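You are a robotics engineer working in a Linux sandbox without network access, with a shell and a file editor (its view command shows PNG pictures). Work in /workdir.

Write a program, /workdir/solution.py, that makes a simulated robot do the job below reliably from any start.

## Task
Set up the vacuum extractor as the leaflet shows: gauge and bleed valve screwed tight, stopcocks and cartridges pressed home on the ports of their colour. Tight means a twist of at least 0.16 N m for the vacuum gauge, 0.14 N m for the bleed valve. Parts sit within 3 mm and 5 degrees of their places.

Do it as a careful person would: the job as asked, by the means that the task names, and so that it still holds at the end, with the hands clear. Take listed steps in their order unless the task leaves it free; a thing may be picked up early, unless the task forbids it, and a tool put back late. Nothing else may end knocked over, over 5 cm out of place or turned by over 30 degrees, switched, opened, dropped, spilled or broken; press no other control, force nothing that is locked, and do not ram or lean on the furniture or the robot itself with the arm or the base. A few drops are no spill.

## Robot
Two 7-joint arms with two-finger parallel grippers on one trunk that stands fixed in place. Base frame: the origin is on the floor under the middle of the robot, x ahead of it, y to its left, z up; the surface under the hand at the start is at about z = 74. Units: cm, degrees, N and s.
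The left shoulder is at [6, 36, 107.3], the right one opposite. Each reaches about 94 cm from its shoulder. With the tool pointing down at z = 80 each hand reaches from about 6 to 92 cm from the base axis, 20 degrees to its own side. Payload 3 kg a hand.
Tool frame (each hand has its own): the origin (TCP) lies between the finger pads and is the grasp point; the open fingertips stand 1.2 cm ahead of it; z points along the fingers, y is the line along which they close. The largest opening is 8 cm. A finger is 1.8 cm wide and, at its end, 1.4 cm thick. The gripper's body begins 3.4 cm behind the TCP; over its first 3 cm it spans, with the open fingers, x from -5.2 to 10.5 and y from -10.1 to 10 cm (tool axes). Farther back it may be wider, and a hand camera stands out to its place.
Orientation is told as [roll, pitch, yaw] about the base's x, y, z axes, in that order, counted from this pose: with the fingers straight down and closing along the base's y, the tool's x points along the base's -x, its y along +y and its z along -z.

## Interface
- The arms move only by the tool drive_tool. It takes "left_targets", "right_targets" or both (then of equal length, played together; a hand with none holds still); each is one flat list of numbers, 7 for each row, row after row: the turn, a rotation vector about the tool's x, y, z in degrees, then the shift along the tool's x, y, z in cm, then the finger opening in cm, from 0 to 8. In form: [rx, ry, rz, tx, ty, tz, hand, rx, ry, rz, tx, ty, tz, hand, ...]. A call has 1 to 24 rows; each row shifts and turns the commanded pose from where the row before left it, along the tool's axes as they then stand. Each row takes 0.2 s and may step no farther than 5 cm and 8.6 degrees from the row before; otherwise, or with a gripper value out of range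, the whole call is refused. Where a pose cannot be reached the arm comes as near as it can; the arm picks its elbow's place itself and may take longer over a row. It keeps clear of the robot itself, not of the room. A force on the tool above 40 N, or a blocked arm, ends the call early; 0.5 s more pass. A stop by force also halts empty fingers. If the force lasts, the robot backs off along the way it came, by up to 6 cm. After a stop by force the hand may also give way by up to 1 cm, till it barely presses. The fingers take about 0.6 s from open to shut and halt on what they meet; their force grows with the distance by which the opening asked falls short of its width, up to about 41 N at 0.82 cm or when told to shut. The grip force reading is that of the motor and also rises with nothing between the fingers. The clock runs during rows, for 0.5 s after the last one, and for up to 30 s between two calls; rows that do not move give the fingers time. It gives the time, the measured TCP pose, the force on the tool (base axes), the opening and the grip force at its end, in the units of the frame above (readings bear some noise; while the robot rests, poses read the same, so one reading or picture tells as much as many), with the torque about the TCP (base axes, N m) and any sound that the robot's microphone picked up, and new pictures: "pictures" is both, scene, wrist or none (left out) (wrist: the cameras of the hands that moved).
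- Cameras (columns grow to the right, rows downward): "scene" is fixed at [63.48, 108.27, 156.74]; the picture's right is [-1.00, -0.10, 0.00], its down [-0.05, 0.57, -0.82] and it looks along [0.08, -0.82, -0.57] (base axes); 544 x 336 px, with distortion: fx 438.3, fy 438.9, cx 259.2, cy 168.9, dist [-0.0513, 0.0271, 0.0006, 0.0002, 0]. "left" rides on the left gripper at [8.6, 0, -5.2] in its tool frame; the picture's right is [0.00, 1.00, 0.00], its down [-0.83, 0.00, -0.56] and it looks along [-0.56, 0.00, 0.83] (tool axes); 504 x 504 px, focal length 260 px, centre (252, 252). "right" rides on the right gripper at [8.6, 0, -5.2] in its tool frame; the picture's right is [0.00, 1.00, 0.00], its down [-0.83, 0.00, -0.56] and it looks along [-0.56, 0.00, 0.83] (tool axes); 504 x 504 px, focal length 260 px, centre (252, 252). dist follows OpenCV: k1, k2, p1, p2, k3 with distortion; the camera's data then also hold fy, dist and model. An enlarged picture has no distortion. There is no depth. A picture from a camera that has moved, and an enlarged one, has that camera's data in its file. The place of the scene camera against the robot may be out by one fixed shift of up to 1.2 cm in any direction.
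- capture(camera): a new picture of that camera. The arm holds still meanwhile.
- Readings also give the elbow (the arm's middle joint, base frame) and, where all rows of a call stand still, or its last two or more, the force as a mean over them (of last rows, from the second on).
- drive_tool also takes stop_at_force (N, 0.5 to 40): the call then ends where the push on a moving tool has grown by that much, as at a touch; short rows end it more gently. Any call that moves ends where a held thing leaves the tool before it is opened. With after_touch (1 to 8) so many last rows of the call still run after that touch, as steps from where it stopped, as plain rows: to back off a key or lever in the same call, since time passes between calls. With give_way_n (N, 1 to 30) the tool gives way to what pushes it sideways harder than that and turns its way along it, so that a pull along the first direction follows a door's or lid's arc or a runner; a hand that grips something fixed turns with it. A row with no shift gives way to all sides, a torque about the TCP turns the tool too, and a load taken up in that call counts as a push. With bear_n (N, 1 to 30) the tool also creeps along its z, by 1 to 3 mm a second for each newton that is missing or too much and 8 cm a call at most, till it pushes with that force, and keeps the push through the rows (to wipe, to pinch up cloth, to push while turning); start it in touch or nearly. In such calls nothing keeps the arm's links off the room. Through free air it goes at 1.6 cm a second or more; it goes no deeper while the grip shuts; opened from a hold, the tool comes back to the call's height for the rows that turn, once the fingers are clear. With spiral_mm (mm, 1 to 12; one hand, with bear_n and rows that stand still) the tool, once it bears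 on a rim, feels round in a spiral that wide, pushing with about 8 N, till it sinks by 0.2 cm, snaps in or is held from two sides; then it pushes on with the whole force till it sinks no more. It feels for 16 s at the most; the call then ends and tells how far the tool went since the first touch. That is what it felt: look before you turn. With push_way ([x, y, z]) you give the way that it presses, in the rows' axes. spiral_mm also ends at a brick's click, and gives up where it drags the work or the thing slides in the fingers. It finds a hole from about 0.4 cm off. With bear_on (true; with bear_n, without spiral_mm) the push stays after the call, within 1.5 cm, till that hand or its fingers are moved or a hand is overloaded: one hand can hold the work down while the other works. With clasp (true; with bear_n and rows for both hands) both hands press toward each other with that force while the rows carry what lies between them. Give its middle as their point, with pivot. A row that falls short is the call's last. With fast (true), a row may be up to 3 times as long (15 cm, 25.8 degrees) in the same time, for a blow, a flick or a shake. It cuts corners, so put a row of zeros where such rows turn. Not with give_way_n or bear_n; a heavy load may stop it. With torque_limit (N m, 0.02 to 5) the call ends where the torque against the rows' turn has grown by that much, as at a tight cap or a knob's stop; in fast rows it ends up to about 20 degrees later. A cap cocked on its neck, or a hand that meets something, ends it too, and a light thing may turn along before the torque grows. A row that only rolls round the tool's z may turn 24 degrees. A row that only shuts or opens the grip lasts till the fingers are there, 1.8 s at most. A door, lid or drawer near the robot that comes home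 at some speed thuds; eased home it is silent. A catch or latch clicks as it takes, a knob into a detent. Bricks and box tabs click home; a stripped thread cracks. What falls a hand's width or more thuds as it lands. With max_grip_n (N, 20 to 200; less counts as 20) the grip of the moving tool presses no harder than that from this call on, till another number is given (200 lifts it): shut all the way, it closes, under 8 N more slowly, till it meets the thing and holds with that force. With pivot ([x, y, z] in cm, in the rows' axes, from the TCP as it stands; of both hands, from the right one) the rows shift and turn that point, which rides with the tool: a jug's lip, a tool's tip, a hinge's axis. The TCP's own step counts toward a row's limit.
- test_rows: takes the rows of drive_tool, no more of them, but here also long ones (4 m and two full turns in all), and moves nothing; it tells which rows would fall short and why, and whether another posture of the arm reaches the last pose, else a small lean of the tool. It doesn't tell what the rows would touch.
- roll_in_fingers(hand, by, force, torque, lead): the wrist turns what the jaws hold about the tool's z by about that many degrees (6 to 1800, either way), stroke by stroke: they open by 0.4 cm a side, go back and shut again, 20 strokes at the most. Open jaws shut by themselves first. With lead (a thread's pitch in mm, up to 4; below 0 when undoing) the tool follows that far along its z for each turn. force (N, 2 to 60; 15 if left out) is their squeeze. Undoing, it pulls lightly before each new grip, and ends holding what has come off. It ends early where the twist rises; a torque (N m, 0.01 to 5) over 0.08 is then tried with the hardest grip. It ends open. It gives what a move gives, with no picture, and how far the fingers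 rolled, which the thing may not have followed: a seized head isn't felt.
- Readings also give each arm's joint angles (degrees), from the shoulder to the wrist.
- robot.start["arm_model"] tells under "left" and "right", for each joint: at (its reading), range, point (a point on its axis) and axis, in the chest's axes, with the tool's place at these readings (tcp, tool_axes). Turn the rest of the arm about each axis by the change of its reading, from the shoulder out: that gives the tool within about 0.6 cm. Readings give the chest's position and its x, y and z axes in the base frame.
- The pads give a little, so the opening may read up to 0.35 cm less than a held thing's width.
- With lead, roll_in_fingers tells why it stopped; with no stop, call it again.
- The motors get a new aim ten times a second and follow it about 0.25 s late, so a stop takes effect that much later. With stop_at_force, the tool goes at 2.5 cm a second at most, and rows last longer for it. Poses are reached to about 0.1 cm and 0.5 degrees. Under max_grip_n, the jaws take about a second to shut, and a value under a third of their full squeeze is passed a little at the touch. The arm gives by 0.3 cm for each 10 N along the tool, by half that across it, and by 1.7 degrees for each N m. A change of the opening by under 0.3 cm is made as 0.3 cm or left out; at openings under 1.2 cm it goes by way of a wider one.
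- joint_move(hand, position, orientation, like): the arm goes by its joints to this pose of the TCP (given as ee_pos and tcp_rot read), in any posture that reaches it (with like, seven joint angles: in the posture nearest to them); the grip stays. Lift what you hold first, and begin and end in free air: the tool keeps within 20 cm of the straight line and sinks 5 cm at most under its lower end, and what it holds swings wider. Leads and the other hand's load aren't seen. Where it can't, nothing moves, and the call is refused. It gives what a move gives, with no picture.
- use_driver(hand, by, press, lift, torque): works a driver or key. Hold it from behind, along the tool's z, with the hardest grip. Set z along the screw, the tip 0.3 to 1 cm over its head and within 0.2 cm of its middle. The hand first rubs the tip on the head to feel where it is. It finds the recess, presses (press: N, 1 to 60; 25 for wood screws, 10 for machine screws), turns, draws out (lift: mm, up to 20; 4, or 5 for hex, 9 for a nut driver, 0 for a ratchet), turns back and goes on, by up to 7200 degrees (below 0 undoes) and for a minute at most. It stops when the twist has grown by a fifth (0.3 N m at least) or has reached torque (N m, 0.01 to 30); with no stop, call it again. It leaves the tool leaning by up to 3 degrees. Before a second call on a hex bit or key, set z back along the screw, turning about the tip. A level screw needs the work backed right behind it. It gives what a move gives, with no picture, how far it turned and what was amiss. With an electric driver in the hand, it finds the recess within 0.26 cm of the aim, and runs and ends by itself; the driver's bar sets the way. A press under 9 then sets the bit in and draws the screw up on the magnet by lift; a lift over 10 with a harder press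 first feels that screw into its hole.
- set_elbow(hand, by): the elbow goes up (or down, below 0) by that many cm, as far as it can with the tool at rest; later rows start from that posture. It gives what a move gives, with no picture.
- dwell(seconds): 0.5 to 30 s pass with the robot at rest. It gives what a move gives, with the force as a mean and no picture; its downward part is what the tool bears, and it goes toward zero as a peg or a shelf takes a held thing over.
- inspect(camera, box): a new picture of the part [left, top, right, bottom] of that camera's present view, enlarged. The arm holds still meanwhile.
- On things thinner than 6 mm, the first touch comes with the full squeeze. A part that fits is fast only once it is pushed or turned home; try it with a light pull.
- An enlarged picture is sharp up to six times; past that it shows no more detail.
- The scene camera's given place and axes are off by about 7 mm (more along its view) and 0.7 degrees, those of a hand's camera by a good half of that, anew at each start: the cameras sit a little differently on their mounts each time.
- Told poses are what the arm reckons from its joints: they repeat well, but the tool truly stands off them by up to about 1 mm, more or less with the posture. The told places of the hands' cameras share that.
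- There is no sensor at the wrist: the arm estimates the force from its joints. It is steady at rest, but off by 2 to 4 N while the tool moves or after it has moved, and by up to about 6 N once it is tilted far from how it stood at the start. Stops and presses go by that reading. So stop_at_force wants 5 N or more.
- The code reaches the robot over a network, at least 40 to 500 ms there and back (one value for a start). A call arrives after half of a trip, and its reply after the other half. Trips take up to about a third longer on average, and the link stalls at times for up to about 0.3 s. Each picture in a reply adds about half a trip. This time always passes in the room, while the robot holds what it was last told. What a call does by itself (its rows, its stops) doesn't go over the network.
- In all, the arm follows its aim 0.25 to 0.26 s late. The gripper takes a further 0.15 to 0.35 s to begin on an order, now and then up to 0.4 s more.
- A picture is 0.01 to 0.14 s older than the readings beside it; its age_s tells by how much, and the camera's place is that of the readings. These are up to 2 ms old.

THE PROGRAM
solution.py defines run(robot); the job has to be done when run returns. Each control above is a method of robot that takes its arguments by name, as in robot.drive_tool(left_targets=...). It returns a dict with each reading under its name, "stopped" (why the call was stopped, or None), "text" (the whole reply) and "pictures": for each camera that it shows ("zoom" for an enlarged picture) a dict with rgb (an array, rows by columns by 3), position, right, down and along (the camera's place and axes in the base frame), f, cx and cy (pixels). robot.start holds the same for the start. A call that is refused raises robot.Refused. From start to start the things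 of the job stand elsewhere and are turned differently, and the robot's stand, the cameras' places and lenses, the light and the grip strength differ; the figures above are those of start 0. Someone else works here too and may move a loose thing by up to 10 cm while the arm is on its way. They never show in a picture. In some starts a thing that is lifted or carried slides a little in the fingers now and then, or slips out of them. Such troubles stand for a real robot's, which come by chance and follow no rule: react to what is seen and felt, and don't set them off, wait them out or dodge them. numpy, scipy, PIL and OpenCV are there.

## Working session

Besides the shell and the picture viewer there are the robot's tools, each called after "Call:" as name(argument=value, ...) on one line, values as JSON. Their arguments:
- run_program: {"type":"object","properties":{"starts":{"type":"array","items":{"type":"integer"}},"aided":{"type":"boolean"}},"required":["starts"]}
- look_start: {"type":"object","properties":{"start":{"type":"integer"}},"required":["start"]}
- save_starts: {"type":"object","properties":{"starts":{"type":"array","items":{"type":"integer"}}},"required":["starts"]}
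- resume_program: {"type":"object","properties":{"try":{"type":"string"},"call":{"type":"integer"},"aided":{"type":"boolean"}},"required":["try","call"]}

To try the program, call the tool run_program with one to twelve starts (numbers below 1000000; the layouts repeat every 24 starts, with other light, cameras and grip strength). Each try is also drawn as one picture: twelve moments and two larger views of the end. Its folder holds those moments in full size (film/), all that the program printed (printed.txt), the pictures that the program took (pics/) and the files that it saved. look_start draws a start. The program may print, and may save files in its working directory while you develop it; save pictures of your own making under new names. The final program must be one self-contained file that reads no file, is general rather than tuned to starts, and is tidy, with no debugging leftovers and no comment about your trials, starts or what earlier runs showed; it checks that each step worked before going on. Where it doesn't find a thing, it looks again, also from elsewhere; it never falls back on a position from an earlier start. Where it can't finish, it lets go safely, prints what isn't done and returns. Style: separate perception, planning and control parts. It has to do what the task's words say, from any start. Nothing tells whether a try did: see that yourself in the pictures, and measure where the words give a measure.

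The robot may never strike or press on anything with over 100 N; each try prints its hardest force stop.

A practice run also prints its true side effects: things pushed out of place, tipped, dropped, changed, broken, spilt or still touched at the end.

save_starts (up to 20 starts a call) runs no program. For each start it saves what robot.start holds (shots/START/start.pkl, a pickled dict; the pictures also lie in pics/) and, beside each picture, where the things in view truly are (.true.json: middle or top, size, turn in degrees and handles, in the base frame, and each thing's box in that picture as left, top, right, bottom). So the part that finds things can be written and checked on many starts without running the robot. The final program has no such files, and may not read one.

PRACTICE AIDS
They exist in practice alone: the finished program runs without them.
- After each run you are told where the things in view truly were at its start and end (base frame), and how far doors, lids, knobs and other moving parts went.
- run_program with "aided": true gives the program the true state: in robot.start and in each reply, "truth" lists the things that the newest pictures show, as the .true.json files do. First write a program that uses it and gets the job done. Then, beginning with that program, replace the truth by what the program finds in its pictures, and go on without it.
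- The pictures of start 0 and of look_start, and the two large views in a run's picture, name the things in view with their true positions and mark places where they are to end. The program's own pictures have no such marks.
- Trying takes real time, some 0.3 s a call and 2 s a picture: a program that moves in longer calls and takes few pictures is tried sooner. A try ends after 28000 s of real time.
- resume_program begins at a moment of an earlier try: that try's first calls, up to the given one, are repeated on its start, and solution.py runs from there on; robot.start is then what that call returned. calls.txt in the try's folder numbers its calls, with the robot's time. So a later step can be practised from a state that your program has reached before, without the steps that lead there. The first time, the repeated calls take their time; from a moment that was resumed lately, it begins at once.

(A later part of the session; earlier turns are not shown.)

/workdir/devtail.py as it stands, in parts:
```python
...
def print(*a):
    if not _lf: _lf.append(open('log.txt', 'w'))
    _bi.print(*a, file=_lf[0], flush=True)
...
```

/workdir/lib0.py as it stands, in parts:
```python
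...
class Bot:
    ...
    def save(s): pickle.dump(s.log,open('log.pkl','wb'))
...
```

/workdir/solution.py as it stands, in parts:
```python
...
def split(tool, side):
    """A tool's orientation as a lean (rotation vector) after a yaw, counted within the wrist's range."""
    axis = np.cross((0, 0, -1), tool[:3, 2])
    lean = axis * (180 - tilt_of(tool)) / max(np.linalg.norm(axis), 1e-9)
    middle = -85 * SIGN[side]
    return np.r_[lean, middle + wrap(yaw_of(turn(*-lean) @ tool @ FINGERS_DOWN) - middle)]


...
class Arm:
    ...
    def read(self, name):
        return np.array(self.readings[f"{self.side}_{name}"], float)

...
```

Call:
run_program(starts=[238,239,240,241,242,243,244,245,246,247,248,249])

```text
start 238: the program ran to its end; ended at 844 s after 496 calls; force stops 0; side effects: none; picture: runs/061_start238/film.png
truly, at the start (base frame, cm): extractor tank middle [75.7, 4.8, 79.8], turned -68.0 degrees; collection rack middle [58.2, 30.5, 79.0], turned -90.0 degrees; collection tube middle [84.2, 39.6, 79.3], turned -91.0 degrees; collection tube middle [84.1, 35.1, 79.3], turned -91.0 degrees; collection tube middle [84.1, 30.6, 79.3], turned -91.0 degrees; collection tube middle [84.0, 26.1, 79.3], turned -91.0 degrees; extractor lid middle [58.8, -21.1, 76.6], turned -95.0 degrees; vacuum gauge middle [70.7, 37.4, 76.5], turned -63.0 degrees; bleed valve middle [73.5, 32.1, 76.4], turned -63.0 degrees; red stopcock middle [76.3, -26.7, 76.3], turned -60.0 degrees; yellow stopcock middle [71.9, -18.9, 76.3], turned -60.0 degrees; green stopcock middle [78.6, -30.6, 76.3], turned -60.0 degrees; blue stopcock middle [74.1, -22.8, 76.3], turned -60.0 degrees; red extraction cartridge middle [86.9, -19.0, 78.2], turned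 -98.0 degrees; yellow extraction cartridge middle [85.7, -27.9, 78.2], turned -98.0 degrees; green extraction cartridge middle [87.5, -14.5, 78.2], turned -98.0 degrees
truly, at the end (base frame, cm): extractor tank middle [68.0, 5.1, 79.8], turned -70.0 degrees; collection rack middle [68.1, 5.2, 80.0], turned -70.0 degrees; collection tube middle [67.0, 7.8, 80.2], turned -59.0 degrees; collection tube middle [69.0, 2.5, 80.2], turned -59.0 degrees; collection tube middle [65.8, 11.4, 80.2], turned -99.0 degrees; collection tube middle [70.2, -1.0, 80.2], turned -160.0 degrees; extractor lid middle [68.0, 5.0, 85.9], turned -70.0 degrees; vacuum gauge middle [64.4, 14.8, 89.4], turned -70.0 degrees; bleed valve middle [71.5, -4.7, 89.3], turned -161.0 degrees; red stopcock middle [65.4, 11.1, 88.7], turned -70.0 degrees; yellow stopcock middle [66.6, 7.5, 88.7], turned -71.0 degrees; green stopcock middle [68.5, 2.3, 88.7], turned -70.0 degrees; blue stopcock middle [69.8, -1.3, 88.7], turned -70.0 degrees; red extraction cartridge middle [65.7, 11.3, 93.3], turned -80.0 degrees; yellow extraction cartridge middle [67.0, 7.7, 93.2], turned -50.0 degrees; green extraction cartridge middle [68.9, 2.4, 93.3], turned -151.0 degrees

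start 239: the program ran to its end; ended at 995 s after 379 calls; force stops 0; side effects: none; picture: runs/061_start239/film.png
truly, at the start (base frame, cm): extractor tank middle [79.2, 4.8, 79.8], turned -63.0 degrees; collection rack middle [59.6, 36.7, 79.0], turned -98.0 degrees; collection tube middle [81.5, 43.1, 79.3], turned -75.0 degrees; collection tube middle [82.6, 38.8, 79.3], turned -75.0 degrees; collection tube middle [83.8, 34.4, 79.3], turned -75.0 degrees; collection tube middle [84.9, 30.1, 79.3], turned -75.0 degrees; extractor lid middle [62.3, -27.2, 76.6], turned -79.0 degrees; vacuum gauge middle [69.8, 29.6, 76.5], turned -74.0 degrees; bleed valve middle [71.4, 23.9, 76.4], turned -74.0 degrees; red stopcock middle [74.5, -24.4, 76.3], turned -79.0 degrees; yellow stopcock middle [72.7, -15.6, 76.3], turned -79.0 degrees; green stopcock middle [75.4, -28.9, 76.3], turned -79.0 degrees; blue stopcock middle [73.6, -20.0, 76.3], turned -79.0 degrees; red extraction cartridge middle [87.4, -19.7, 78.2], turned -113.0 degrees; yellow extraction cartridge middle [83.9, -28.0, 78.2], turned -113.0 degrees; green extraction cartridge middle [89.1, -15.5, 78.2], turned -113.0 degrees
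truly, at the end (base frame, cm): extractor tank middle [67.8, 5.0, 79.8], turned -70.0 degrees; collection rack middle [67.9, 5.1, 80.0], turned -71.0 degrees; collection tube middle [67.0, 7.8, 80.2], turned -41.0 degrees; collection tube middle [68.8, 2.4, 80.2], turned -41.0 degrees; collection tube middle [65.7, 11.3, 80.2], turned -131.0 degrees; collection tube middle [70.1, -1.2, 80.2], turned -60.0 degrees; extractor lid middle [67.8, 5.0, 85.9], turned -71.0 degrees; vacuum gauge middle [64.4, 14.9, 89.4], turned -71.0 degrees; bleed valve middle [71.2, -4.8, 89.3], turned -61.0 degrees; red stopcock middle [65.2, 11.1, 88.7], turned -70.0 degrees; yellow stopcock middle [66.5, 7.6, 88.7], turned -70.0 degrees; green stopcock middle [68.3, 2.3, 88.7], turned -71.0 degrees; blue stopcock middle [69.6, -1.3, 88.7], turned -70.0 degrees; red extraction cartridge middle [65.6, 11.3, 93.3], turned -81.0 degrees; yellow extraction cartridge middle [66.9, 7.7, 93.2], turned -91.0 degrees; green extraction cartridge middle [68.7, 2.4, 93.3], turned -100.0 degrees
the lid slipped in the fingers

start 240: the program ran to its end; ended at 833 s after 354 calls; force stops 0; side effects: none; picture: runs/061_start240/film.png
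truly, at the start (base frame, cm): extractor tank middle [70.6, 3.4, 79.8], turned -91.0 degrees; collection rack middle [58.7, 30.0, 79.0], turned -90.0 degrees; collection tube middle [85.8, 34.3, 79.3], turned -120.0 degrees; collection tube middle [83.5, 30.4, 79.3], turned -120.0 degrees; collection tube middle [81.2, 26.5, 79.3], turned -120.0 degrees; collection tube middle [79.0, 22.6, 79.3], turned -120.0 degrees; extractor lid middle [63.3, -29.2, 76.6], turned -83.0 degrees; vacuum gauge middle [68.9, 35.7, 76.5], turned -78.0 degrees; bleed valve middle [70.2, 29.9, 76.4], turned -78.0 degrees; red stopcock middle [74.2, -26.9, 76.3], turned -90.0 degrees; yellow stopcock middle [74.2, -17.9, 76.3], turned -90.0 degrees; green stopcock middle [74.2, -31.4, 76.3], turned -90.0 degrees; blue stopcock middle [74.2, -22.4, 76.3], turned -90.0 degrees; red extraction cartridge middle [83.2, -18.5, 78.2], turned -80.0 degrees; yellow extraction cartridge middle [84.8, -27.3, 78.2], turned -80.0 degrees; green extraction cartridge middle [82.4, -14.1, 78.2], turned -80.0 degrees
truly, at the end (base frame, cm): extractor tank middle [68.8, 2.0, 79.8], turned -90.0 degrees; collection rack middle [68.8, 1.9, 80.0], turned -90.0 degrees; collection tube middle [68.8, 4.7, 80.2], turned -101.0 degrees; collection tube middle [68.8, -0.8, 80.2], turned -100.0 degrees; collection tube middle [68.8, 8.6, 80.2], turned -90.0 degrees; collection tube middle [68.8, -4.6, 80.2], turned -101.0 degrees; extractor lid middle [68.7, 2.0, 85.9], turned -90.0 degrees; vacuum gauge middle [68.7, 12.4, 89.4], turned -91.0 degrees; bleed valve middle [68.7, -8.4, 89.3], turned -80.0 degrees; red stopcock middle [68.4, 8.6, 88.7], turned -89.0 degrees; yellow stopcock middle [68.4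, 4.8, 88.7], turned -91.0 degrees; green stopcock middle [68.4, -0.8, 88.7], turned -91.0 degrees; blue stopcock middle [68.3, -4.6, 88.7], turned -90.0 degrees; red extraction cartridge middle [68.8, 8.6, 93.3], turned -81.0 degrees; yellow extraction cartridge middle [68.8, 4.8, 93.3], turned -100.0 degrees; green extraction cartridge middle [68.7, -0.8, 93.2], turned -170.0 degrees

start 241: the program ran to its end; ended at 1069 s after 391 calls; force stops 0; side effects: none; picture: runs/061_start241/film.png
truly, at the start (base frame, cm): extractor tank middle [78.9, 7.4, 79.8], turned -98.0 degrees; collection rack middle [60.9, 24.0, 79.0], turned -87.0 degrees; collection tube middle [81.1, 39.4, 79.3], turned -58.0 degrees; collection tube middle [83.5, 35.6, 79.3], turned -58.0 degrees; collection tube middle [85.8, 31.7, 79.3], turned -58.0 degrees; collection tube middle [88.2, 27.9, 79.3], turned -58.0 degrees; extractor lid middle [58.5, -18.9, 76.6], turned -89.0 degrees; vacuum gauge middle [69.3, 25.7, 76.5], turned -95.0 degrees; bleed valve middle [68.7, 19.7, 76.4], turned -95.0 degrees; red stopcock middle [72.9, -17.5, 76.3], turned -66.0 degrees; yellow stopcock middle [69.2, -9.3, 76.3], turned -66.0 degrees; green stopcock middle [74.8, -21.6, 76.3], turned -66.0 degrees; blue stopcock middle [71.1, -13.4, 76.3], turned -66.0 degrees; red extraction cartridge middle [83.7, -19.6, 78.2], turned -81.0 degrees; yellow extraction cartridge middle [85.1, -28.5, 78.2], turned -81.0 degrees; green extraction cartridge middle [82.9, -15.2, 78.2], turned -81.0 degrees
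truly, at the end (base frame, cm): extractor tank middle [59.9, 8.0, 79.8], turned -80.0 degrees; collection rack middle [59.8, 8.0, 80.0], turned -80.0 degrees; collection tube middle [59.3, 10.7, 80.2], turned -40.0 degrees; collection tube middle [60.3, 5.2, 80.2], turned -41.0 degrees; collection tube middle [58.6, 14.5, 80.2], turned -29.0 degrees; collection tube middle [60.9, 1.5, 80.2], turned -29.0 degrees; extractor lid middle [59.9, 7.9, 85.9], turned -80.0 degrees; vacuum gauge middle [58.0, 18.2, 89.4], turned -80.0 degrees; bleed valve middle [61.7, -2.3, 89.3], turned -20.0 degrees; red stopcock middle [58.3, 14.4, 88.7], turned -79.0 degrees; yellow stopcock middle [59.0, 10.6, 88.7], turned -80.0 degrees; green stopcock middle [60.0, 5.1, 88.7], turned -79.0 degrees; blue stopcock middle [60.6, 1.4, 88.7], turned -79.0 degrees; red extraction cartridge middle [58.7, 14.5, 93.3], turned -87.0 degrees; yellow extraction cartridge middle [59.4, 10.7, 93.3], turned -139.0 degrees; green extraction cartridge middle [60.4, 5.2, 93.3], turned 170.0 degrees
the rack slipped in the fingers
the lid slipped in the fingers

start 242: the program ran to its end; ended at 974 s after 354 calls; force stops 0; side effects: none; picture: runs/061_start242/film.png
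truly, at the start (base frame, cm): extractor tank middle [76.0, 5.0, 79.8], turned -115.0 degrees; collection rack middle [60.4, 33.6, 79.0], turned -76.0 degrees; collection tube middle [80.1, 40.6, 79.3], turned -75.0 degrees; collection tube middle [81.2, 36.2, 79.3], turned -75.0 degrees; collection tube middle [82.3, 31.9, 79.3], turned -75.0 degrees; collection tube middle [83.5, 27.5, 79.3], turned -75.0 degrees; extractor lid middle [64.5, -24.3, 76.6], turned -94.0 degrees; vacuum gauge middle [70.1, 28.2, 76.5], turned -86.0 degrees; bleed valve middle [70.6, 22.2, 76.4], turned -86.0 degrees; red stopcock middle [74.6, -20.0, 76.3], turned -93.0 degrees; yellow stopcock middle [75.1, -11.0, 76.3], turned -93.0 degrees; green stopcock middle [74.4, -24.5, 76.3], turned -93.0 degrees; blue stopcock middle [74.9, -15.5, 76.3], turned -93.0 degrees; red extraction cartridge middle [84.1, -16.7, 78.2], turned -68.0 degrees; yellow extraction cartridge middle [87.5, -25.1, 78.2], turned -68.0 degrees; green extraction cartridge middle [82.3, -12.6, 78.2], turned -68.0 degrees
truly, at the end (base frame, cm): extractor tank middle [63.9, 4.1, 79.8], turned -110.0 degrees; collection rack middle [63.9, 4.1, 80.0], turned -110.0 degrees; collection tube middle [64.9, 6.7, 80.2], turned -91.0 degrees; collection tube middle [62.9, 1.5, 80.2], turned -91.0 degrees; collection tube middle [66.1, 10.4, 80.2], turned -82.0 degrees; collection tube middle [61.7, -2.1, 80.2], turned -80.0 degrees; extractor lid middle [64.0, 4.1, 85.9], turned -110.0 degrees; vacuum gauge middle [67.5, 13.8, 89.4], turned -110.0 degrees; bleed valve middle [60.4, -5.7, 89.3], turned -60.0 degrees; red stopcock middle [65.8, 10.4, 88.7], turned -110.0 degrees; yellow stopcock middle [64.6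, 6.8, 88.7], turned -110.0 degrees; green stopcock middle [62.7, 1.6, 88.7], turned -109.0 degrees; blue stopcock middle [61.4, -2.0, 88.7], turned -110.0 degrees; red extraction cartridge middle [66.2, 10.3, 93.2], turned -70.0 degrees; yellow extraction cartridge middle [64.9, 6.7, 93.3], turned 0.0 degrees; green extraction cartridge middle [63.0, 1.4, 93.3], turned 170.0 degrees

start 243: the program ran to its end; ended at 856 s after 355 calls; force stops 0; side effects: none; picture: runs/061_start243/film.png
truly, at the start (base frame, cm): extractor tank middle [74.7, 7.0, 79.8], turned -58.0 degrees; collection rack middle [61.7, 39.4, 79.0], turned -92.0 degrees; collection tube middle [85.0, 39.9, 79.3], turned -95.0 degrees; collection tube middle [84.6, 35.4, 79.3], turned -95.0 degrees; collection tube middle [84.1, 30.9, 79.3], turned -95.0 degrees; collection tube middle [83.7, 26.4, 79.3], turned -95.0 degrees; extractor lid middle [59.0, -20.7, 76.6], turned -94.0 degrees; vacuum gauge middle [70.7, 31.5, 76.5], turned -68.0 degrees; bleed valve middle [72.9, 25.9, 76.4], turned -68.0 degrees; red stopcock middle [72.8, -17.6, 76.3], turned -102.0 degrees; yellow stopcock middle [74.6, -8.8, 76.3], turned -102.0 degrees; green stopcock middle [71.8, -22.0, 76.3], turned -102.0 degrees; blue stopcock middle [73.7, -13.2, 76.3], turned -102.0 degrees; red extraction cartridge middle [81.4, -18.3, 78.2], turned -82.0 degrees; yellow extraction cartridge middle [82.6, -27.2, 78.2], turned -82.0 degrees; green extraction cartridge middle [80.8, -13.8, 78.2], turned -82.0 degrees
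truly, at the end (base frame, cm): extractor tank middle [64.9, 10.0, 79.8], turned -70.0 degrees; collection rack middle [65.0, 10.0, 80.0], turned -70.0 degrees; collection tube middle [64.0, 12.5, 80.2], turned -81.0 degrees; collection tube middle [66.0, 7.3, 80.2], turned -88.0 degrees; collection tube middle [62.8, 16.2, 80.2], turned -100.0 degrees; collection tube middle [67.3, 3.8, 80.2], turned -136.0 degrees; extractor lid middle [65.0, 10.0, 85.9], turned -70.0 degrees; vacuum gauge middle [61.5, 19.8, 89.4], turned -70.0 degrees; bleed valve middle [68.6, 0.2, 89.3], turned -30.0 degrees; red stopcock middle [62.4, 16.1, 88.7], turned -70.0 degrees; yellow stopcock middle [63.7, 12.5, 88.7], turned -70.0 degrees; green stopcock middle [65.6, 7.2, 88.7], turned -71.0 degrees; blue stopcock middle [66.9, 3.7, 88.7], turned -69.0 degrees; red extraction cartridge middle [62.8, 16.2, 93.2], turned -30.0 degrees; yellow extraction cartridge middle [64.1, 12.6, 93.2], turned -61.0 degrees; green extraction cartridge middle [66.0, 7.4, 93.3], turned -80.0 degrees

start 244: the program ran to its end; ended at 906 s after 352 calls; force stops 0; side effects: none; picture: runs/061_start244/film.png
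truly, at the start (base frame, cm): extractor tank middle [78.1, 3.1, 79.8], turned -73.0 degrees; collection rack middle [59.2, 29.4, 79.0], turned -85.0 degrees; collection tube middle [84.1, 36.0, 79.3], turned -95.0 degrees; collection tube middle [83.7, 31.6, 79.3], turned -95.0 degrees; collection tube middle [83.3, 27.1, 79.3], turned -95.0 degrees; collection tube middle [82.9, 22.6, 79.3], turned -95.0 degrees; extractor lid middle [59.4, -25.9, 76.6], turned -85.0 degrees; vacuum gauge middle [70.4, 34.5, 76.5], turned -107.0 degrees; bleed valve middle [68.7, 28.7, 76.4], turned -107.0 degrees; red stopcock middle [70.6, -27.8, 76.3], turned -90.0 degrees; yellow stopcock middle [70.7, -18.8, 76.3], turned -90.0 degrees; green stopcock middle [70.6, -32.3, 76.3], turned -90.0 degrees; blue stopcock middle [70.7, -23.3, 76.3], turned -90.0 degrees; red extraction cartridge middle [81.7, -23.7, 78.2], turned -63.0 degrees; yellow extraction cartridge middle [85.8, -31.7, 78.2], turned -63.0 degrees; green extraction cartridge middle [79.7, -19.7, 78.2], turned -63.0 degrees
truly, at the end (base frame, cm): extractor tank middle [67.9, 4.9, 79.8], turned -69.0 degrees; collection rack middle [67.8, 4.8, 80.0], turned -69.0 degrees; collection tube middle [66.8, 7.4, 80.2], turned -69.0 degrees; collection tube middle [68.7, 2.1, 80.2], turned -69.0 degrees; collection tube middle [65.5, 11.0, 80.2], turned -59.0 degrees; collection tube middle [70.1, -1.4, 80.2], turned -59.0 degrees; extractor lid middle [67.9, 4.8, 85.9], turned -69.0 degrees; vacuum gauge middle [64.2, 14.6, 89.4], turned -70.0 degrees; bleed valve middle [71.5, -4.9, 89.3], turned -109.0 degrees; red stopcock middle [65.2, 10.9, 88.7], turned -69.0 degrees; yellow stopcock middle [66.5,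 7.3, 88.7], turned -70.0 degrees; green stopcock middle [68.5, 2.1, 88.7], turned -71.0 degrees; blue stopcock middle [69.9, -1.5, 88.7], turned -69.0 degrees; red extraction cartridge middle [65.6, 11.0, 93.3], turned -80.0 degrees; yellow extraction cartridge middle [66.9, 7.4, 93.2], turned -90.0 degrees; green extraction cartridge middle [68.9, 2.2, 93.3], turned -60.0 degrees

start 245: the program ran to its end; ended at 858 s after 353 calls; force stops 0; side effects: none; picture: runs/061_start245/film.png
truly, at the start (base frame, cm): extractor tank middle [75.8, 5.1, 79.8], turned -62.0 degrees; collection rack middle [59.5, 25.7, 79.0], turned -89.0 degrees; collection tube middle [80.2, 37.6, 79.3], turned -82.0 degrees; collection tube middle [80.9, 33.2, 79.3], turned -82.0 degrees; collection tube middle [81.5, 28.7, 79.3], turned -82.0 degrees; collection tube middle [82.1, 24.2, 79.3], turned -82.0 degrees; extractor lid middle [63.9, -23.8, 76.6], turned -82.0 degrees; vacuum gauge middle [73.9, 37.3, 76.5], turned -97.0 degrees; bleed valve middle [73.2, 31.4, 76.4], turned -97.0 degrees; red stopcock middle [75.6, -22.3, 76.3], turned -99.0 degrees; yellow stopcock middle [77.1, -13.4, 76.3], turned -99.0 degrees; green stopcock middle [74.9, -26.7, 76.3], turned -99.0 degrees; blue stopcock middle [76.3, -17.9, 76.3], turned -99.0 degrees; red extraction cartridge middle [85.1, -16.0, 78.2], turned -100.0 degrees; yellow extraction cartridge middle [83.6, -24.8, 78.2], turned -100.0 degrees; green extraction cartridge middle [85.9, -11.5, 78.2], turned -100.0 degrees
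truly, at the end (base frame, cm): extractor tank middle [67.9, 4.1, 79.8], turned -100.0 degrees; collection rack middle [68.0, 4.0, 80.0], turned -100.0 degrees; collection tube middle [68.5, 6.8, 80.2], turned -81.0 degrees; collection tube middle [67.5, 1.3, 80.2], turned -81.0 degrees; collection tube middle [69.2, 10.6, 80.2], turned -71.0 degrees; collection tube middle [66.8, -2.4, 80.2], turned -71.0 degrees; extractor lid middle [67.9, 4.1, 85.9], turned -100.0 degrees; vacuum gauge middle [69.8, 14.3, 89.4], turned -100.0 degrees; bleed valve middle [66.0, -6.1, 89.3], turned -100.0 degrees; red stopcock middle [68.7, 10.7, 88.7], turned -100.0 degrees; yellow stopcock middle [68.0, 6.9, 88.7], turned -101.0 degrees; green stopcock middle [67.0, 1.4, 88.7], turned -101.0 degrees; blue stopcock middle [66.3, -2.3, 88.7], turned -100.0 degrees; red extraction cartridge middle [69.1, 10.6, 93.3], turned -90.0 degrees; yellow extraction cartridge middle [68.4, 6.9, 93.3], turned -101.0 degrees; green extraction cartridge middle [67.4, 1.3, 93.2], turned 170.0 degrees

start 246: the program ran to its end; ended at 815 s after 354 calls; force stops 0; side effects: none; picture: runs/061_start246/film.png
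truly, at the start (base frame, cm): extractor tank middle [76.0, 6.8, 79.8], turned -103.0 degrees; collection rack middle [59.4, 33.3, 79.0], turned -84.0 degrees; collection tube middle [86.0, 42.9, 79.3], turned -95.0 degrees; collection tube middle [85.6, 38.5, 79.3], turned -95.0 degrees; collection tube middle [85.3, 34.0, 79.3], turned -95.0 degrees; collection tube middle [84.9, 29.5, 79.3], turned -95.0 degrees; extractor lid middle [58.9, -22.3, 76.6], turned -93.0 degrees; vacuum gauge middle [72.3, 29.2, 76.5], turned -92.0 degrees; bleed valve middle [72.1, 23.2, 76.4], turned -92.0 degrees; red stopcock middle [74.9, -26.8, 76.3], turned -86.0 degrees; yellow stopcock middle [74.2, -17.9, 76.3], turned -86.0 degrees; green stopcock middle [75.2, -31.3, 76.3], turned -86.0 degrees; blue stopcock middle [74.5, -22.4, 76.3], turned -86.0 degrees; red extraction cartridge middle [86.8, -16.5, 78.2], turned -107.0 degrees; yellow extraction cartridge middle [84.2, -25.1, 78.2], turned -107.0 degrees; green extraction cartridge middle [88.1, -12.2, 78.2], turned -107.0 degrees
truly, at the end (base frame, cm): extractor tank middle [67.9, 4.9, 79.8], turned -80.0 degrees; collection rack middle [68.0, 5.0, 80.0], turned -80.0 degrees; collection tube middle [67.6, 7.8, 80.2], turned -70.0 degrees; collection tube middle [68.5, 2.2, 80.2], turned -70.0 degrees; collection tube middle [66.8, 11.5, 80.2], turned -90.0 degrees; collection tube middle [69.0, -1.5, 80.2], turned -90.0 degrees; extractor lid middle [67.9, 4.9, 85.9], turned -80.0 degrees; vacuum gauge middle [66.2, 15.2, 89.4], turned -80.0 degrees; bleed valve middle [69.6, -5.3, 89.3], turned -70.0 degrees; red stopcock middle [66.4, 11.4, 88.7], turned -80.0 degrees; yellow stopcock middle [67.0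, 7.6, 88.7], turned -80.0 degrees; green stopcock middle [68.0, 2.1, 88.7], turned -81.0 degrees; blue stopcock middle [68.6, -1.7, 88.7], turned -80.0 degrees; red extraction cartridge middle [66.8, 11.4, 93.3], turned -81.0 degrees; yellow extraction cartridge middle [67.4, 7.7, 93.2], turned -91.0 degrees; green extraction cartridge middle [68.4, 2.1, 93.3], turned 160.0 degrees

start 247: the program ran to its end; ended at 933 s after 370 calls; force stops 0; side effects: none; picture: runs/061_start247/film.png
truly, at the start (base frame, cm): extractor tank middle [70.0, 5.6, 79.8], turned -66.0 degrees; collection rack middle [66.4, 33.0, 79.0], turned -90.0 degrees; collection tube middle [86.3, 34.1, 79.3], turned -93.0 degrees; collection tube middle [86.1, 29.6, 79.3], turned -93.0 degrees; collection tube middle [85.9, 25.1, 79.3], turned -93.0 degrees; collection tube middle [85.6, 20.6, 79.3], turned -93.0 degrees; extractor lid middle [60.4, -23.7, 76.6], turned -94.0 degrees; vacuum gauge middle [74.4, 31.1, 76.5], turned -63.0 degrees; bleed valve middle [77.1, 25.7, 76.4], turned -63.0 degrees; red stopcock middle [74.3, -23.4, 76.3], turned -64.0 degrees; yellow stopcock middle [70.4, -15.3, 76.3], turned -64.0 degrees; green stopcock middle [76.3, -27.5, 76.3], turned -64.0 degrees; blue stopcock middle [72.4, -19.3, 76.3], turned -64.0 degrees; red extraction cartridge middle [82.4, -19.6, 78.2], turned -91.0 degrees; yellow extraction cartridge middle [82.2, -28.6, 78.2], turned -91.0 degrees; green extraction cartridge middle [82.4, -15.1, 78.2], turned -91.0 degrees
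truly, at the end (base frame, cm): extractor tank middle [67.7, 5.8, 79.8], turned -70.0 degrees; collection rack middle [67.7, 5.8, 80.0], turned -70.0 degrees; collection tube middle [66.7, 8.4, 80.2], turned -20.0 degrees; collection tube middle [68.6, 3.1, 80.2], turned 60.0 degrees; collection tube middle [65.4, 12.0, 80.2], turned 83.0 degrees; collection tube middle [70.0, -0.4, 80.2], turned -19.0 degrees; extractor lid middle [67.7, 5.9, 85.9], turned -70.0 degrees; vacuum gauge middle [64.2, 15.7, 89.4], turned -71.0 degrees; bleed valve middle [71.3, -3.9, 89.3], turned -60.0 degrees; red stopcock middle [65.1, 12.0, 88.7], turned -70.0 degrees; yellow stopcock middle [66.4, 8.4, 88.7], turned -69.0 degrees; green stopcock middle [68.3, 3.1, 88.7], turned -69.0 degrees; blue stopcock middle [69.6, -0.4, 88.7], turned -70.0 degrees; red extraction cartridge middle [65.5, 12.1, 93.3], turned -70.0 degrees; yellow extraction cartridge middle [66.8, 8.5, 93.2], turned -70.0 degrees; green extraction cartridge middle [68.7, 3.3, 93.2], turned -140.0 degrees
the rack stopped 0.3 cm short of its seat

start 248: the program ran to its end; ended at 852 s after 354 calls; force stops 0; side effects: none; picture: runs/061_start248/film.png
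truly, at the start (base frame, cm): extractor tank middle [76.8, 2.2, 79.8], turned -73.0 degrees; collection rack middle [60.1, 36.4, 79.0], turned -99.0 degrees; collection tube middle [84.9, 41.5, 79.3], turned -98.0 degrees; collection tube middle [84.3, 37.0, 79.3], turned -98.0 degrees; collection tube middle [83.7, 32.6, 79.3], turned -98.0 degrees; collection tube middle [83.1, 28.1, 79.3], turned -98.0 degrees; extractor lid middle [63.0, -28.0, 76.6], turned -98.0 degrees; vacuum gauge middle [70.7, 35.8, 76.5], turned -65.0 degrees; bleed valve middle [73.2, 30.3, 76.4], turned -65.0 degrees; red stopcock middle [73.8, -27.4, 76.3], turned -85.0 degrees; yellow stopcock middle [72.9, -18.5, 76.3], turned -85.0 degrees; green stopcock middle [74.2, -31.9, 76.3], turned -85.0 degrees; blue stopcock middle [73.4, -22.9, 76.3], turned -85.0 degrees; red extraction cartridge middle [82.2, -20.0, 78.2], turned -69.0 degrees; yellow extraction cartridge middle [85.3, -28.5, 78.2], turned -69.0 degrees; green extraction cartridge middle [80.6, -15.8, 78.2], turned -69.0 degrees
truly, at the end (base frame, cm): extractor tank middle [68.9, 1.9, 79.8], turned -90.0 degrees; collection rack middle [68.9, 1.8, 80.0], turned -90.0 degrees; collection tube middle [68.9, -0.9, 80.2], turned -90.0 degrees; collection tube middle [69.0, 8.4, 80.2], turned -80.0 degrees; collection tube middle [69.0, -4.8, 80.2], turned -80.0 degrees; extractor lid middle [68.9, 1.8, 85.9], turned -90.0 degrees; vacuum gauge middle [68.9, 12.2, 89.4], turned -92.0 degrees; bleed valve middle [68.8, -8.6, 89.3], turned -70.0 degrees; red stopcock middle [68.5, 8.4, 88.7], turned -90.0 degrees; yellow stopcock middle [68.5, 4.6, 88.7], turned -90.0 degrees; green stopcock middle [68.5, -1.0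, 88.7], turned -91.0 degrees; blue stopcock middle [68.4, -4.8, 88.7], turned -90.0 degrees; red extraction cartridge middle [68.9, 8.4, 93.3], turned -31.0 degrees; yellow extraction cartridge middle [68.9, 4.6, 93.3], turned -100.0 degrees; green extraction cartridge middle [68.9, -1.0, 93.3], turned -90.0 degrees; blue extraction cartridge middle [68.9, -4.8, 93.3], turned -130.0 degrees

start 249: the program ran to its end; ended at 818 s after 352 calls; force stops 0; side effects: none; picture: runs/061_start249/film.png
truly, at the start (base frame, cm): extractor tank middle [71.8, 8.3, 79.8], turned -118.0 degrees; collection rack middle [58.9, 35.3, 79.0], turned -90.0 degrees; collection tube middle [83.0, 44.2, 79.3], turned -105.0 degrees; collection tube middle [81.8, 39.8, 79.3], turned -105.0 degrees; collection tube middle [80.7, 35.5, 79.3], turned -105.0 degrees; collection tube middle [79.5, 31.1, 79.3], turned -105.0 degrees; extractor lid middle [58.1, -25.1, 76.6], turned -92.0 degrees; vacuum gauge middle [68.2, 34.0, 76.5], turned -99.0 degrees; bleed valve middle [67.3, 28.1, 76.4], turned -99.0 degrees; red stopcock middle [71.1, -22.2, 76.3], turned -93.0 degrees; yellow stopcock middle [71.6, -13.2, 76.3], turned -93.0 degrees; green stopcock middle [70.9, -26.7, 76.3], turned -93.0 degrees; blue stopcock middle [71.3, -17.7, 76.3], turned -93.0 degrees; red extraction cartridge middle [80.0, -14.1, 78.2], turned -72.0 degrees; yellow extraction cartridge middle [82.8, -22.7, 78.2], turned -72.0 degrees; green extraction cartridge middle [78.6, -9.9, 78.2], turned -72.0 degrees
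truly, at the end (base frame, cm): extractor tank middle [67.9, 4.9, 79.8], turned -80.0 degrees; collection rack middle [68.0, 5.0, 80.0], turned -80.0 degrees; collection tube middle [67.6, 7.7, 80.2], turned -90.0 degrees; collection tube middle [68.5, 2.2, 80.2], turned -90.0 degrees; collection tube middle [66.8, 11.5, 80.2], turned -80.0 degrees; collection tube middle [69.1, -1.5, 80.2], turned -80.0 degrees; extractor lid middle [68.0, 4.9, 85.9], turned -80.0 degrees; vacuum gauge middle [66.2, 15.2, 89.4], turned -80.0 degrees; bleed valve middle [69.8, -5.3, 89.3], turned -100.0 degrees; red stopcock middle [66.5, 11.4, 88.7], turned -80.0 degrees; yellow stopcock middle [67.1, 7.6, 88.7], turned -79.0 degrees; green stopcock middle [68.1, 2.1, 88.7], turned -81.0 degrees; blue stopcock middle [68.7, -1.6, 88.7], turned -80.0 degrees; red extraction cartridge middle [66.8, 11.4, 93.2], turned -30.0 degrees; yellow extraction cartridge middle [67.5, 7.7, 93.3], turned -70.0 degrees; green extraction cartridge middle [68.5, 2.2, 93.3], turned -110.0 degrees
```

```bash
cd /workdir && ls runs/061_start239 runs/061_start239/film | tr '\n' ' ' && python - <<'E'
import glob
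from PIL import Image, ImageDraw
W=420
im=Image.new('RGB',(W*4,W*3))
for i,s in enumerate(range(238,250)):
    f=sorted(glob.glob(f'runs/061_start{s}/pics/*zoom.png'))[-1]
    p=Image.open(f).convert('RGB').resize((W,W)); ImageDraw.Draw(p).text((4,4),str(s),fill=(255,0,0)); im.paste(p,(W*(i%4),W*(i//4)))
im.save('tmp/m.png')
im=Image.new('RGB',(W*4,W*3))
for i,s in enumerate(range(238,250)):
    p=Image.open(f'runs/061_start{s}/film.png').convert('RGB').crop((0,600,640,1000)).crop((150,40,510,400)).resize((W,W)); ImageDraw.Draw(p).text((4,4),str(s),fill=(255,0,0)); im.paste(p,(W*(i%4),W*(i//4)))
im.save('tmp/m2.png')
E
```

```text
runs/061_start239: calls.txt film film.png pics printed.txt solution.py  runs/061_start239/film: 00_0s.png 01_25s.png 02_73s.png 03_102s.png 04_140s.png 05_204s.png 06_255s.png 07_354s.png 08_443s.png 09_674s.png 10_928s.png 11_995s.png 
```

View /workdir/tmp/m.png

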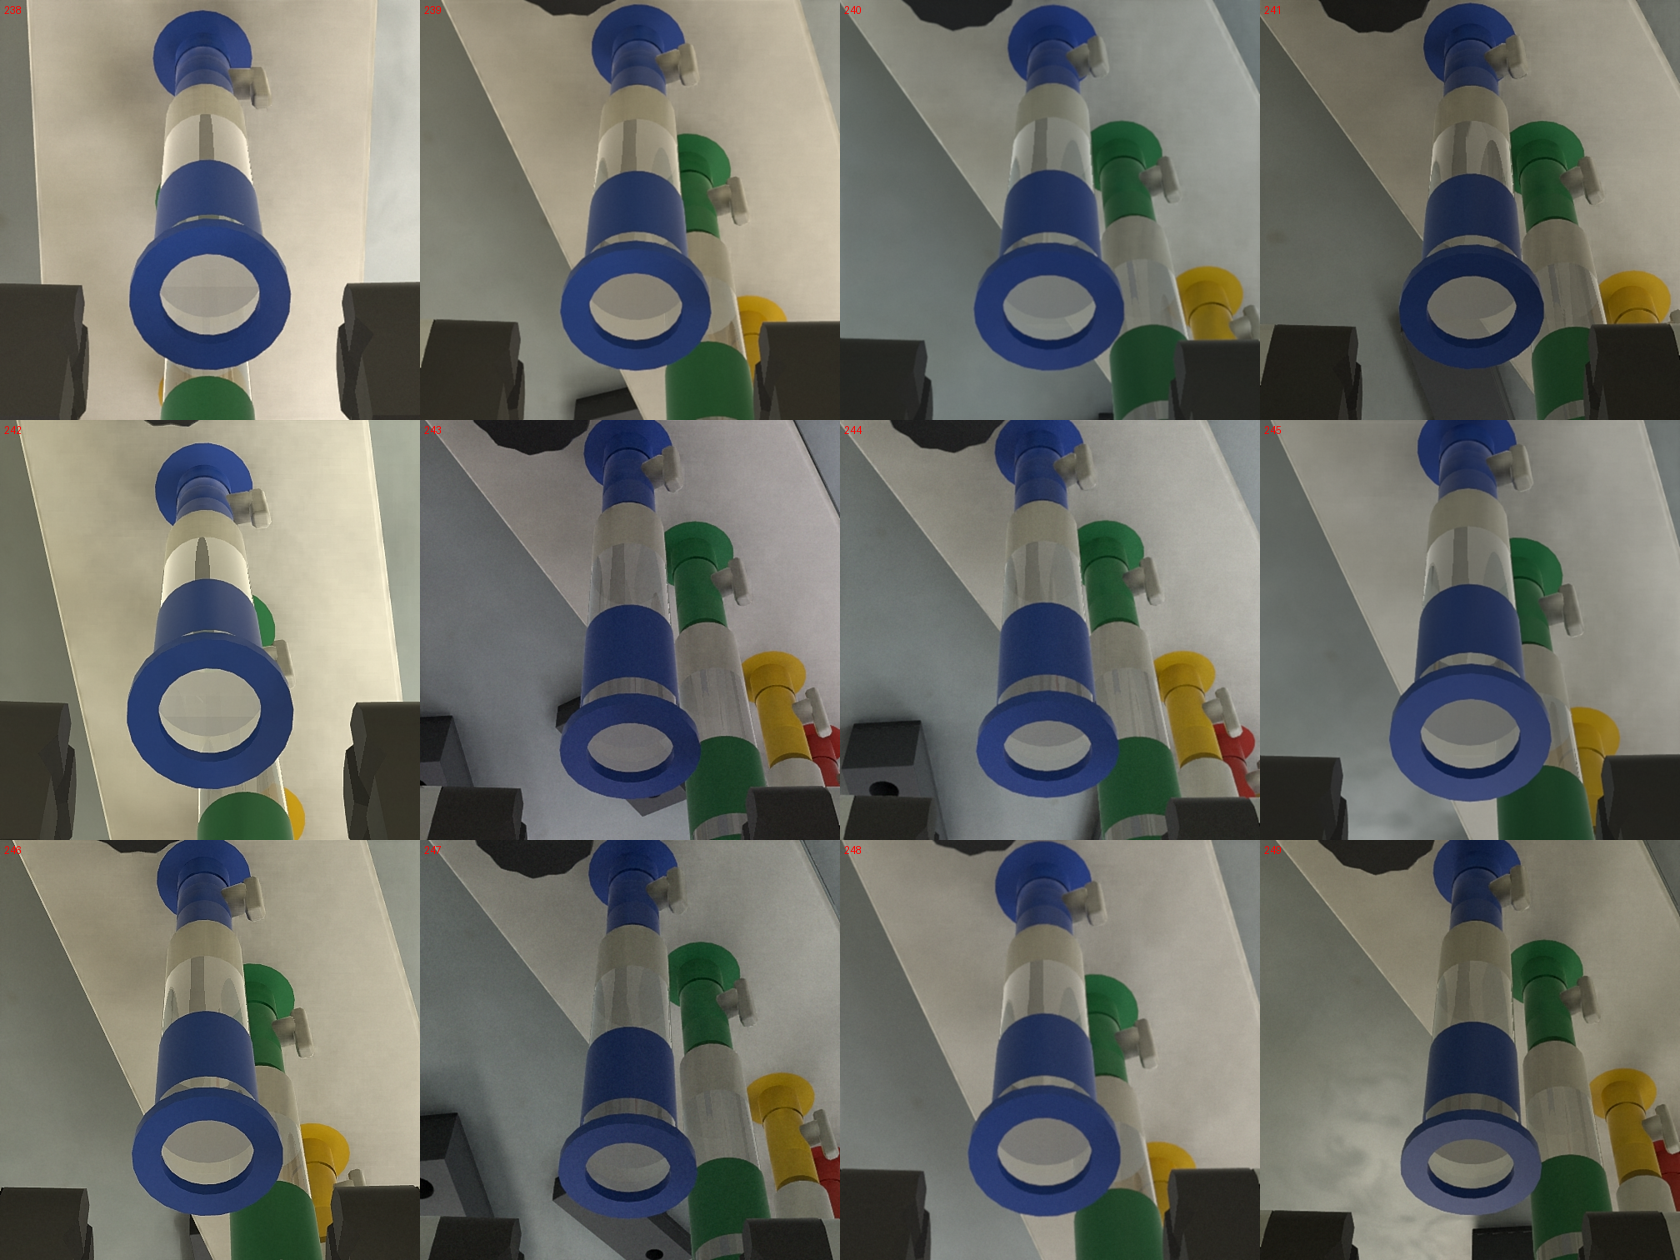

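```bash
cd /workdir && python - <<'E'
import glob
from PIL import Image, ImageDraw
W=215
rows=[]
for s,lo,hi in ((239,160,225),(241,60,125),(241,185,245)):
    rows.append([f for f in sorted(glob.glob(f'runs/061_start{s}/pics/*zoom.png')) if lo<=int(f.split('/')[-1][:3])<=hi][:24])
n=sum((len(r)+7)//8 for r in rows)
im=Image.new('RGB',(W*8,W*n)); y=0
for r in rows:
    for i,f in enumerate(r):
        p=Image.open(f).convert('RGB').resize((W,W)); ImageDraw.Draw(p).text((3,3),f.split('/')[1][-3:]+' '+f.split('/')[-1][:3],fill=(255,0,0)); im.paste(p,(W*(i%8),W*(y+i//8)))
    y+=(len(r)+7)//8
im.save('tmp/m.png')
E
cmp solution.py runs/061_start249/solution.py && echo same; sed -n 1,36p solution.py; grep -n "open(\|pickle\|truth\|imwrite\|sleep\|TODO\|debug" solution.py; grep -n "#" solution.py | grep -v "=====" | cut -c1-150; python - <<'E'
import ast,re
src=open('/workdir/solution.py').read(); t=ast.parse(src)
names=[n.name for n in ast.walk(t) if isinstance(n,(ast.FunctionDef,ast.ClassDef))]+[x.id for n in t.body if isinstance(n,ast.Assign) for tg in n.targets for x in ast.walk(tg) if isinstance(x,ast.Name)]
print('unused:',[n for n in names if len(re.findall(r'\b'+n+r'\b',src))<2])
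E
```

```text
same
"""Sets up the vacuum extractor in the leaflet's order.

Steps: tank, rack, four tubes, lid, gauge and bleed valve, stopcocks, cartridges.
Sections: geometry, models, perception, planning, control, job.
Units are cm, degrees, N and N m; a pose is a 4 x 4 matrix in the base frame.
"""
import itertools
from collections import namedtuple
from contextlib import suppress
from copy import deepcopy
from functools import cached_property, lru_cache
from operator import itemgetter

import cv2
import numpy as np
from scipy.spatial.transform import Rotation


class Trouble(Exception):
    """A step did not go as it should."""


class Moved(Trouble):
    """A thing has been found at another place, so what was planned for it no longer holds."""


class Impasse(Trouble):
    """Nothing is left to try."""


first = itemgetter(0)


# ======================================================================
# Geometry
# ======================================================================
35:# Geometry
122:# Models of the things
134:        # For a round thing with a lever: a shape with the same solids, but with only the lever's edges.
267:# The free part of the bench lies between its front edge and the leaflet.
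269:# Where a hand's camera sits on its tool.
271:# Long things lie along their own x and face their own -y; z = 0 is their foot.
287:# The width of each thing where it is gripped, and the opening with which the fingers pass over it.
405:# What each holder is delivered with: kind, and the place of its foot.
419:        # The carrier it came on, the grips that failed on it, and whether it is missing, or snapped or screwed fast.
472:# The depth, push and play of each part's seat in the extractor.
487:# Perception
668:# The error of one edge point in pixels, allowing for neighbours that err alike.
670:# How far a pose is trusted: along x, y, z and about x, y, z.
835:# For each small part: the height of its most telling patch, that patch's tones beside the part's colour,
836:# and the tilts in which the part comes to rest on the bench.
842:# The height and the radius of the ring on which a part shows its colour; the gauge's stem is of yellow brass.
907:# The angles by which the long parts may come to rest rolled about their length.
938:# Planning
943:# The hand that handles each part.
1072:# For each part: the height of the TCP over its foot, the yaws of the hand against it, and whether it may lean.
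1073:# A stopcock turns between the pads unless they meet a pair of its six flats.
1079:# These sit alike however they are turned about their axis.
1226:# The heights on a fallen part's axis at which the pads may close.
1229:# The hand's pitches at the bench; beyond them its body meets the bench before the fingers.
1348:            # To guide the part into a slot, the camera has to see it from the side, not along its axis.
1358:# Control
1361:# A row that rolls the hand by one degree, and the wrist's angle at the end of its range that way.
1371:        # The opening asked for, the opening at the last grasp, what is held, and the sounds so far.
1489:# The job
1528:# What stands on each side of the bench; the first thing serves to calibrate that side's camera.
1531:# The agreement from which one picture is enough to tell where a thing stands.
1605:            # A row of like parts also matches fairly well one slot off.
1694:# The agreement from which several pictures are enough to tell how a part lies, where that is more than usual.
1799:# The wrist's twist for each thread, which lies above the part's by the friction of the joint.
1870:            # The hand backs off after a touch, and a thread that has taken would lift the lid with it.
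1897:        # The hand backs off after a touch; the lid must not hang from it when the fingers open.
1989:        # The pads square the wall between them.
unused: ['run', '__str__']
```

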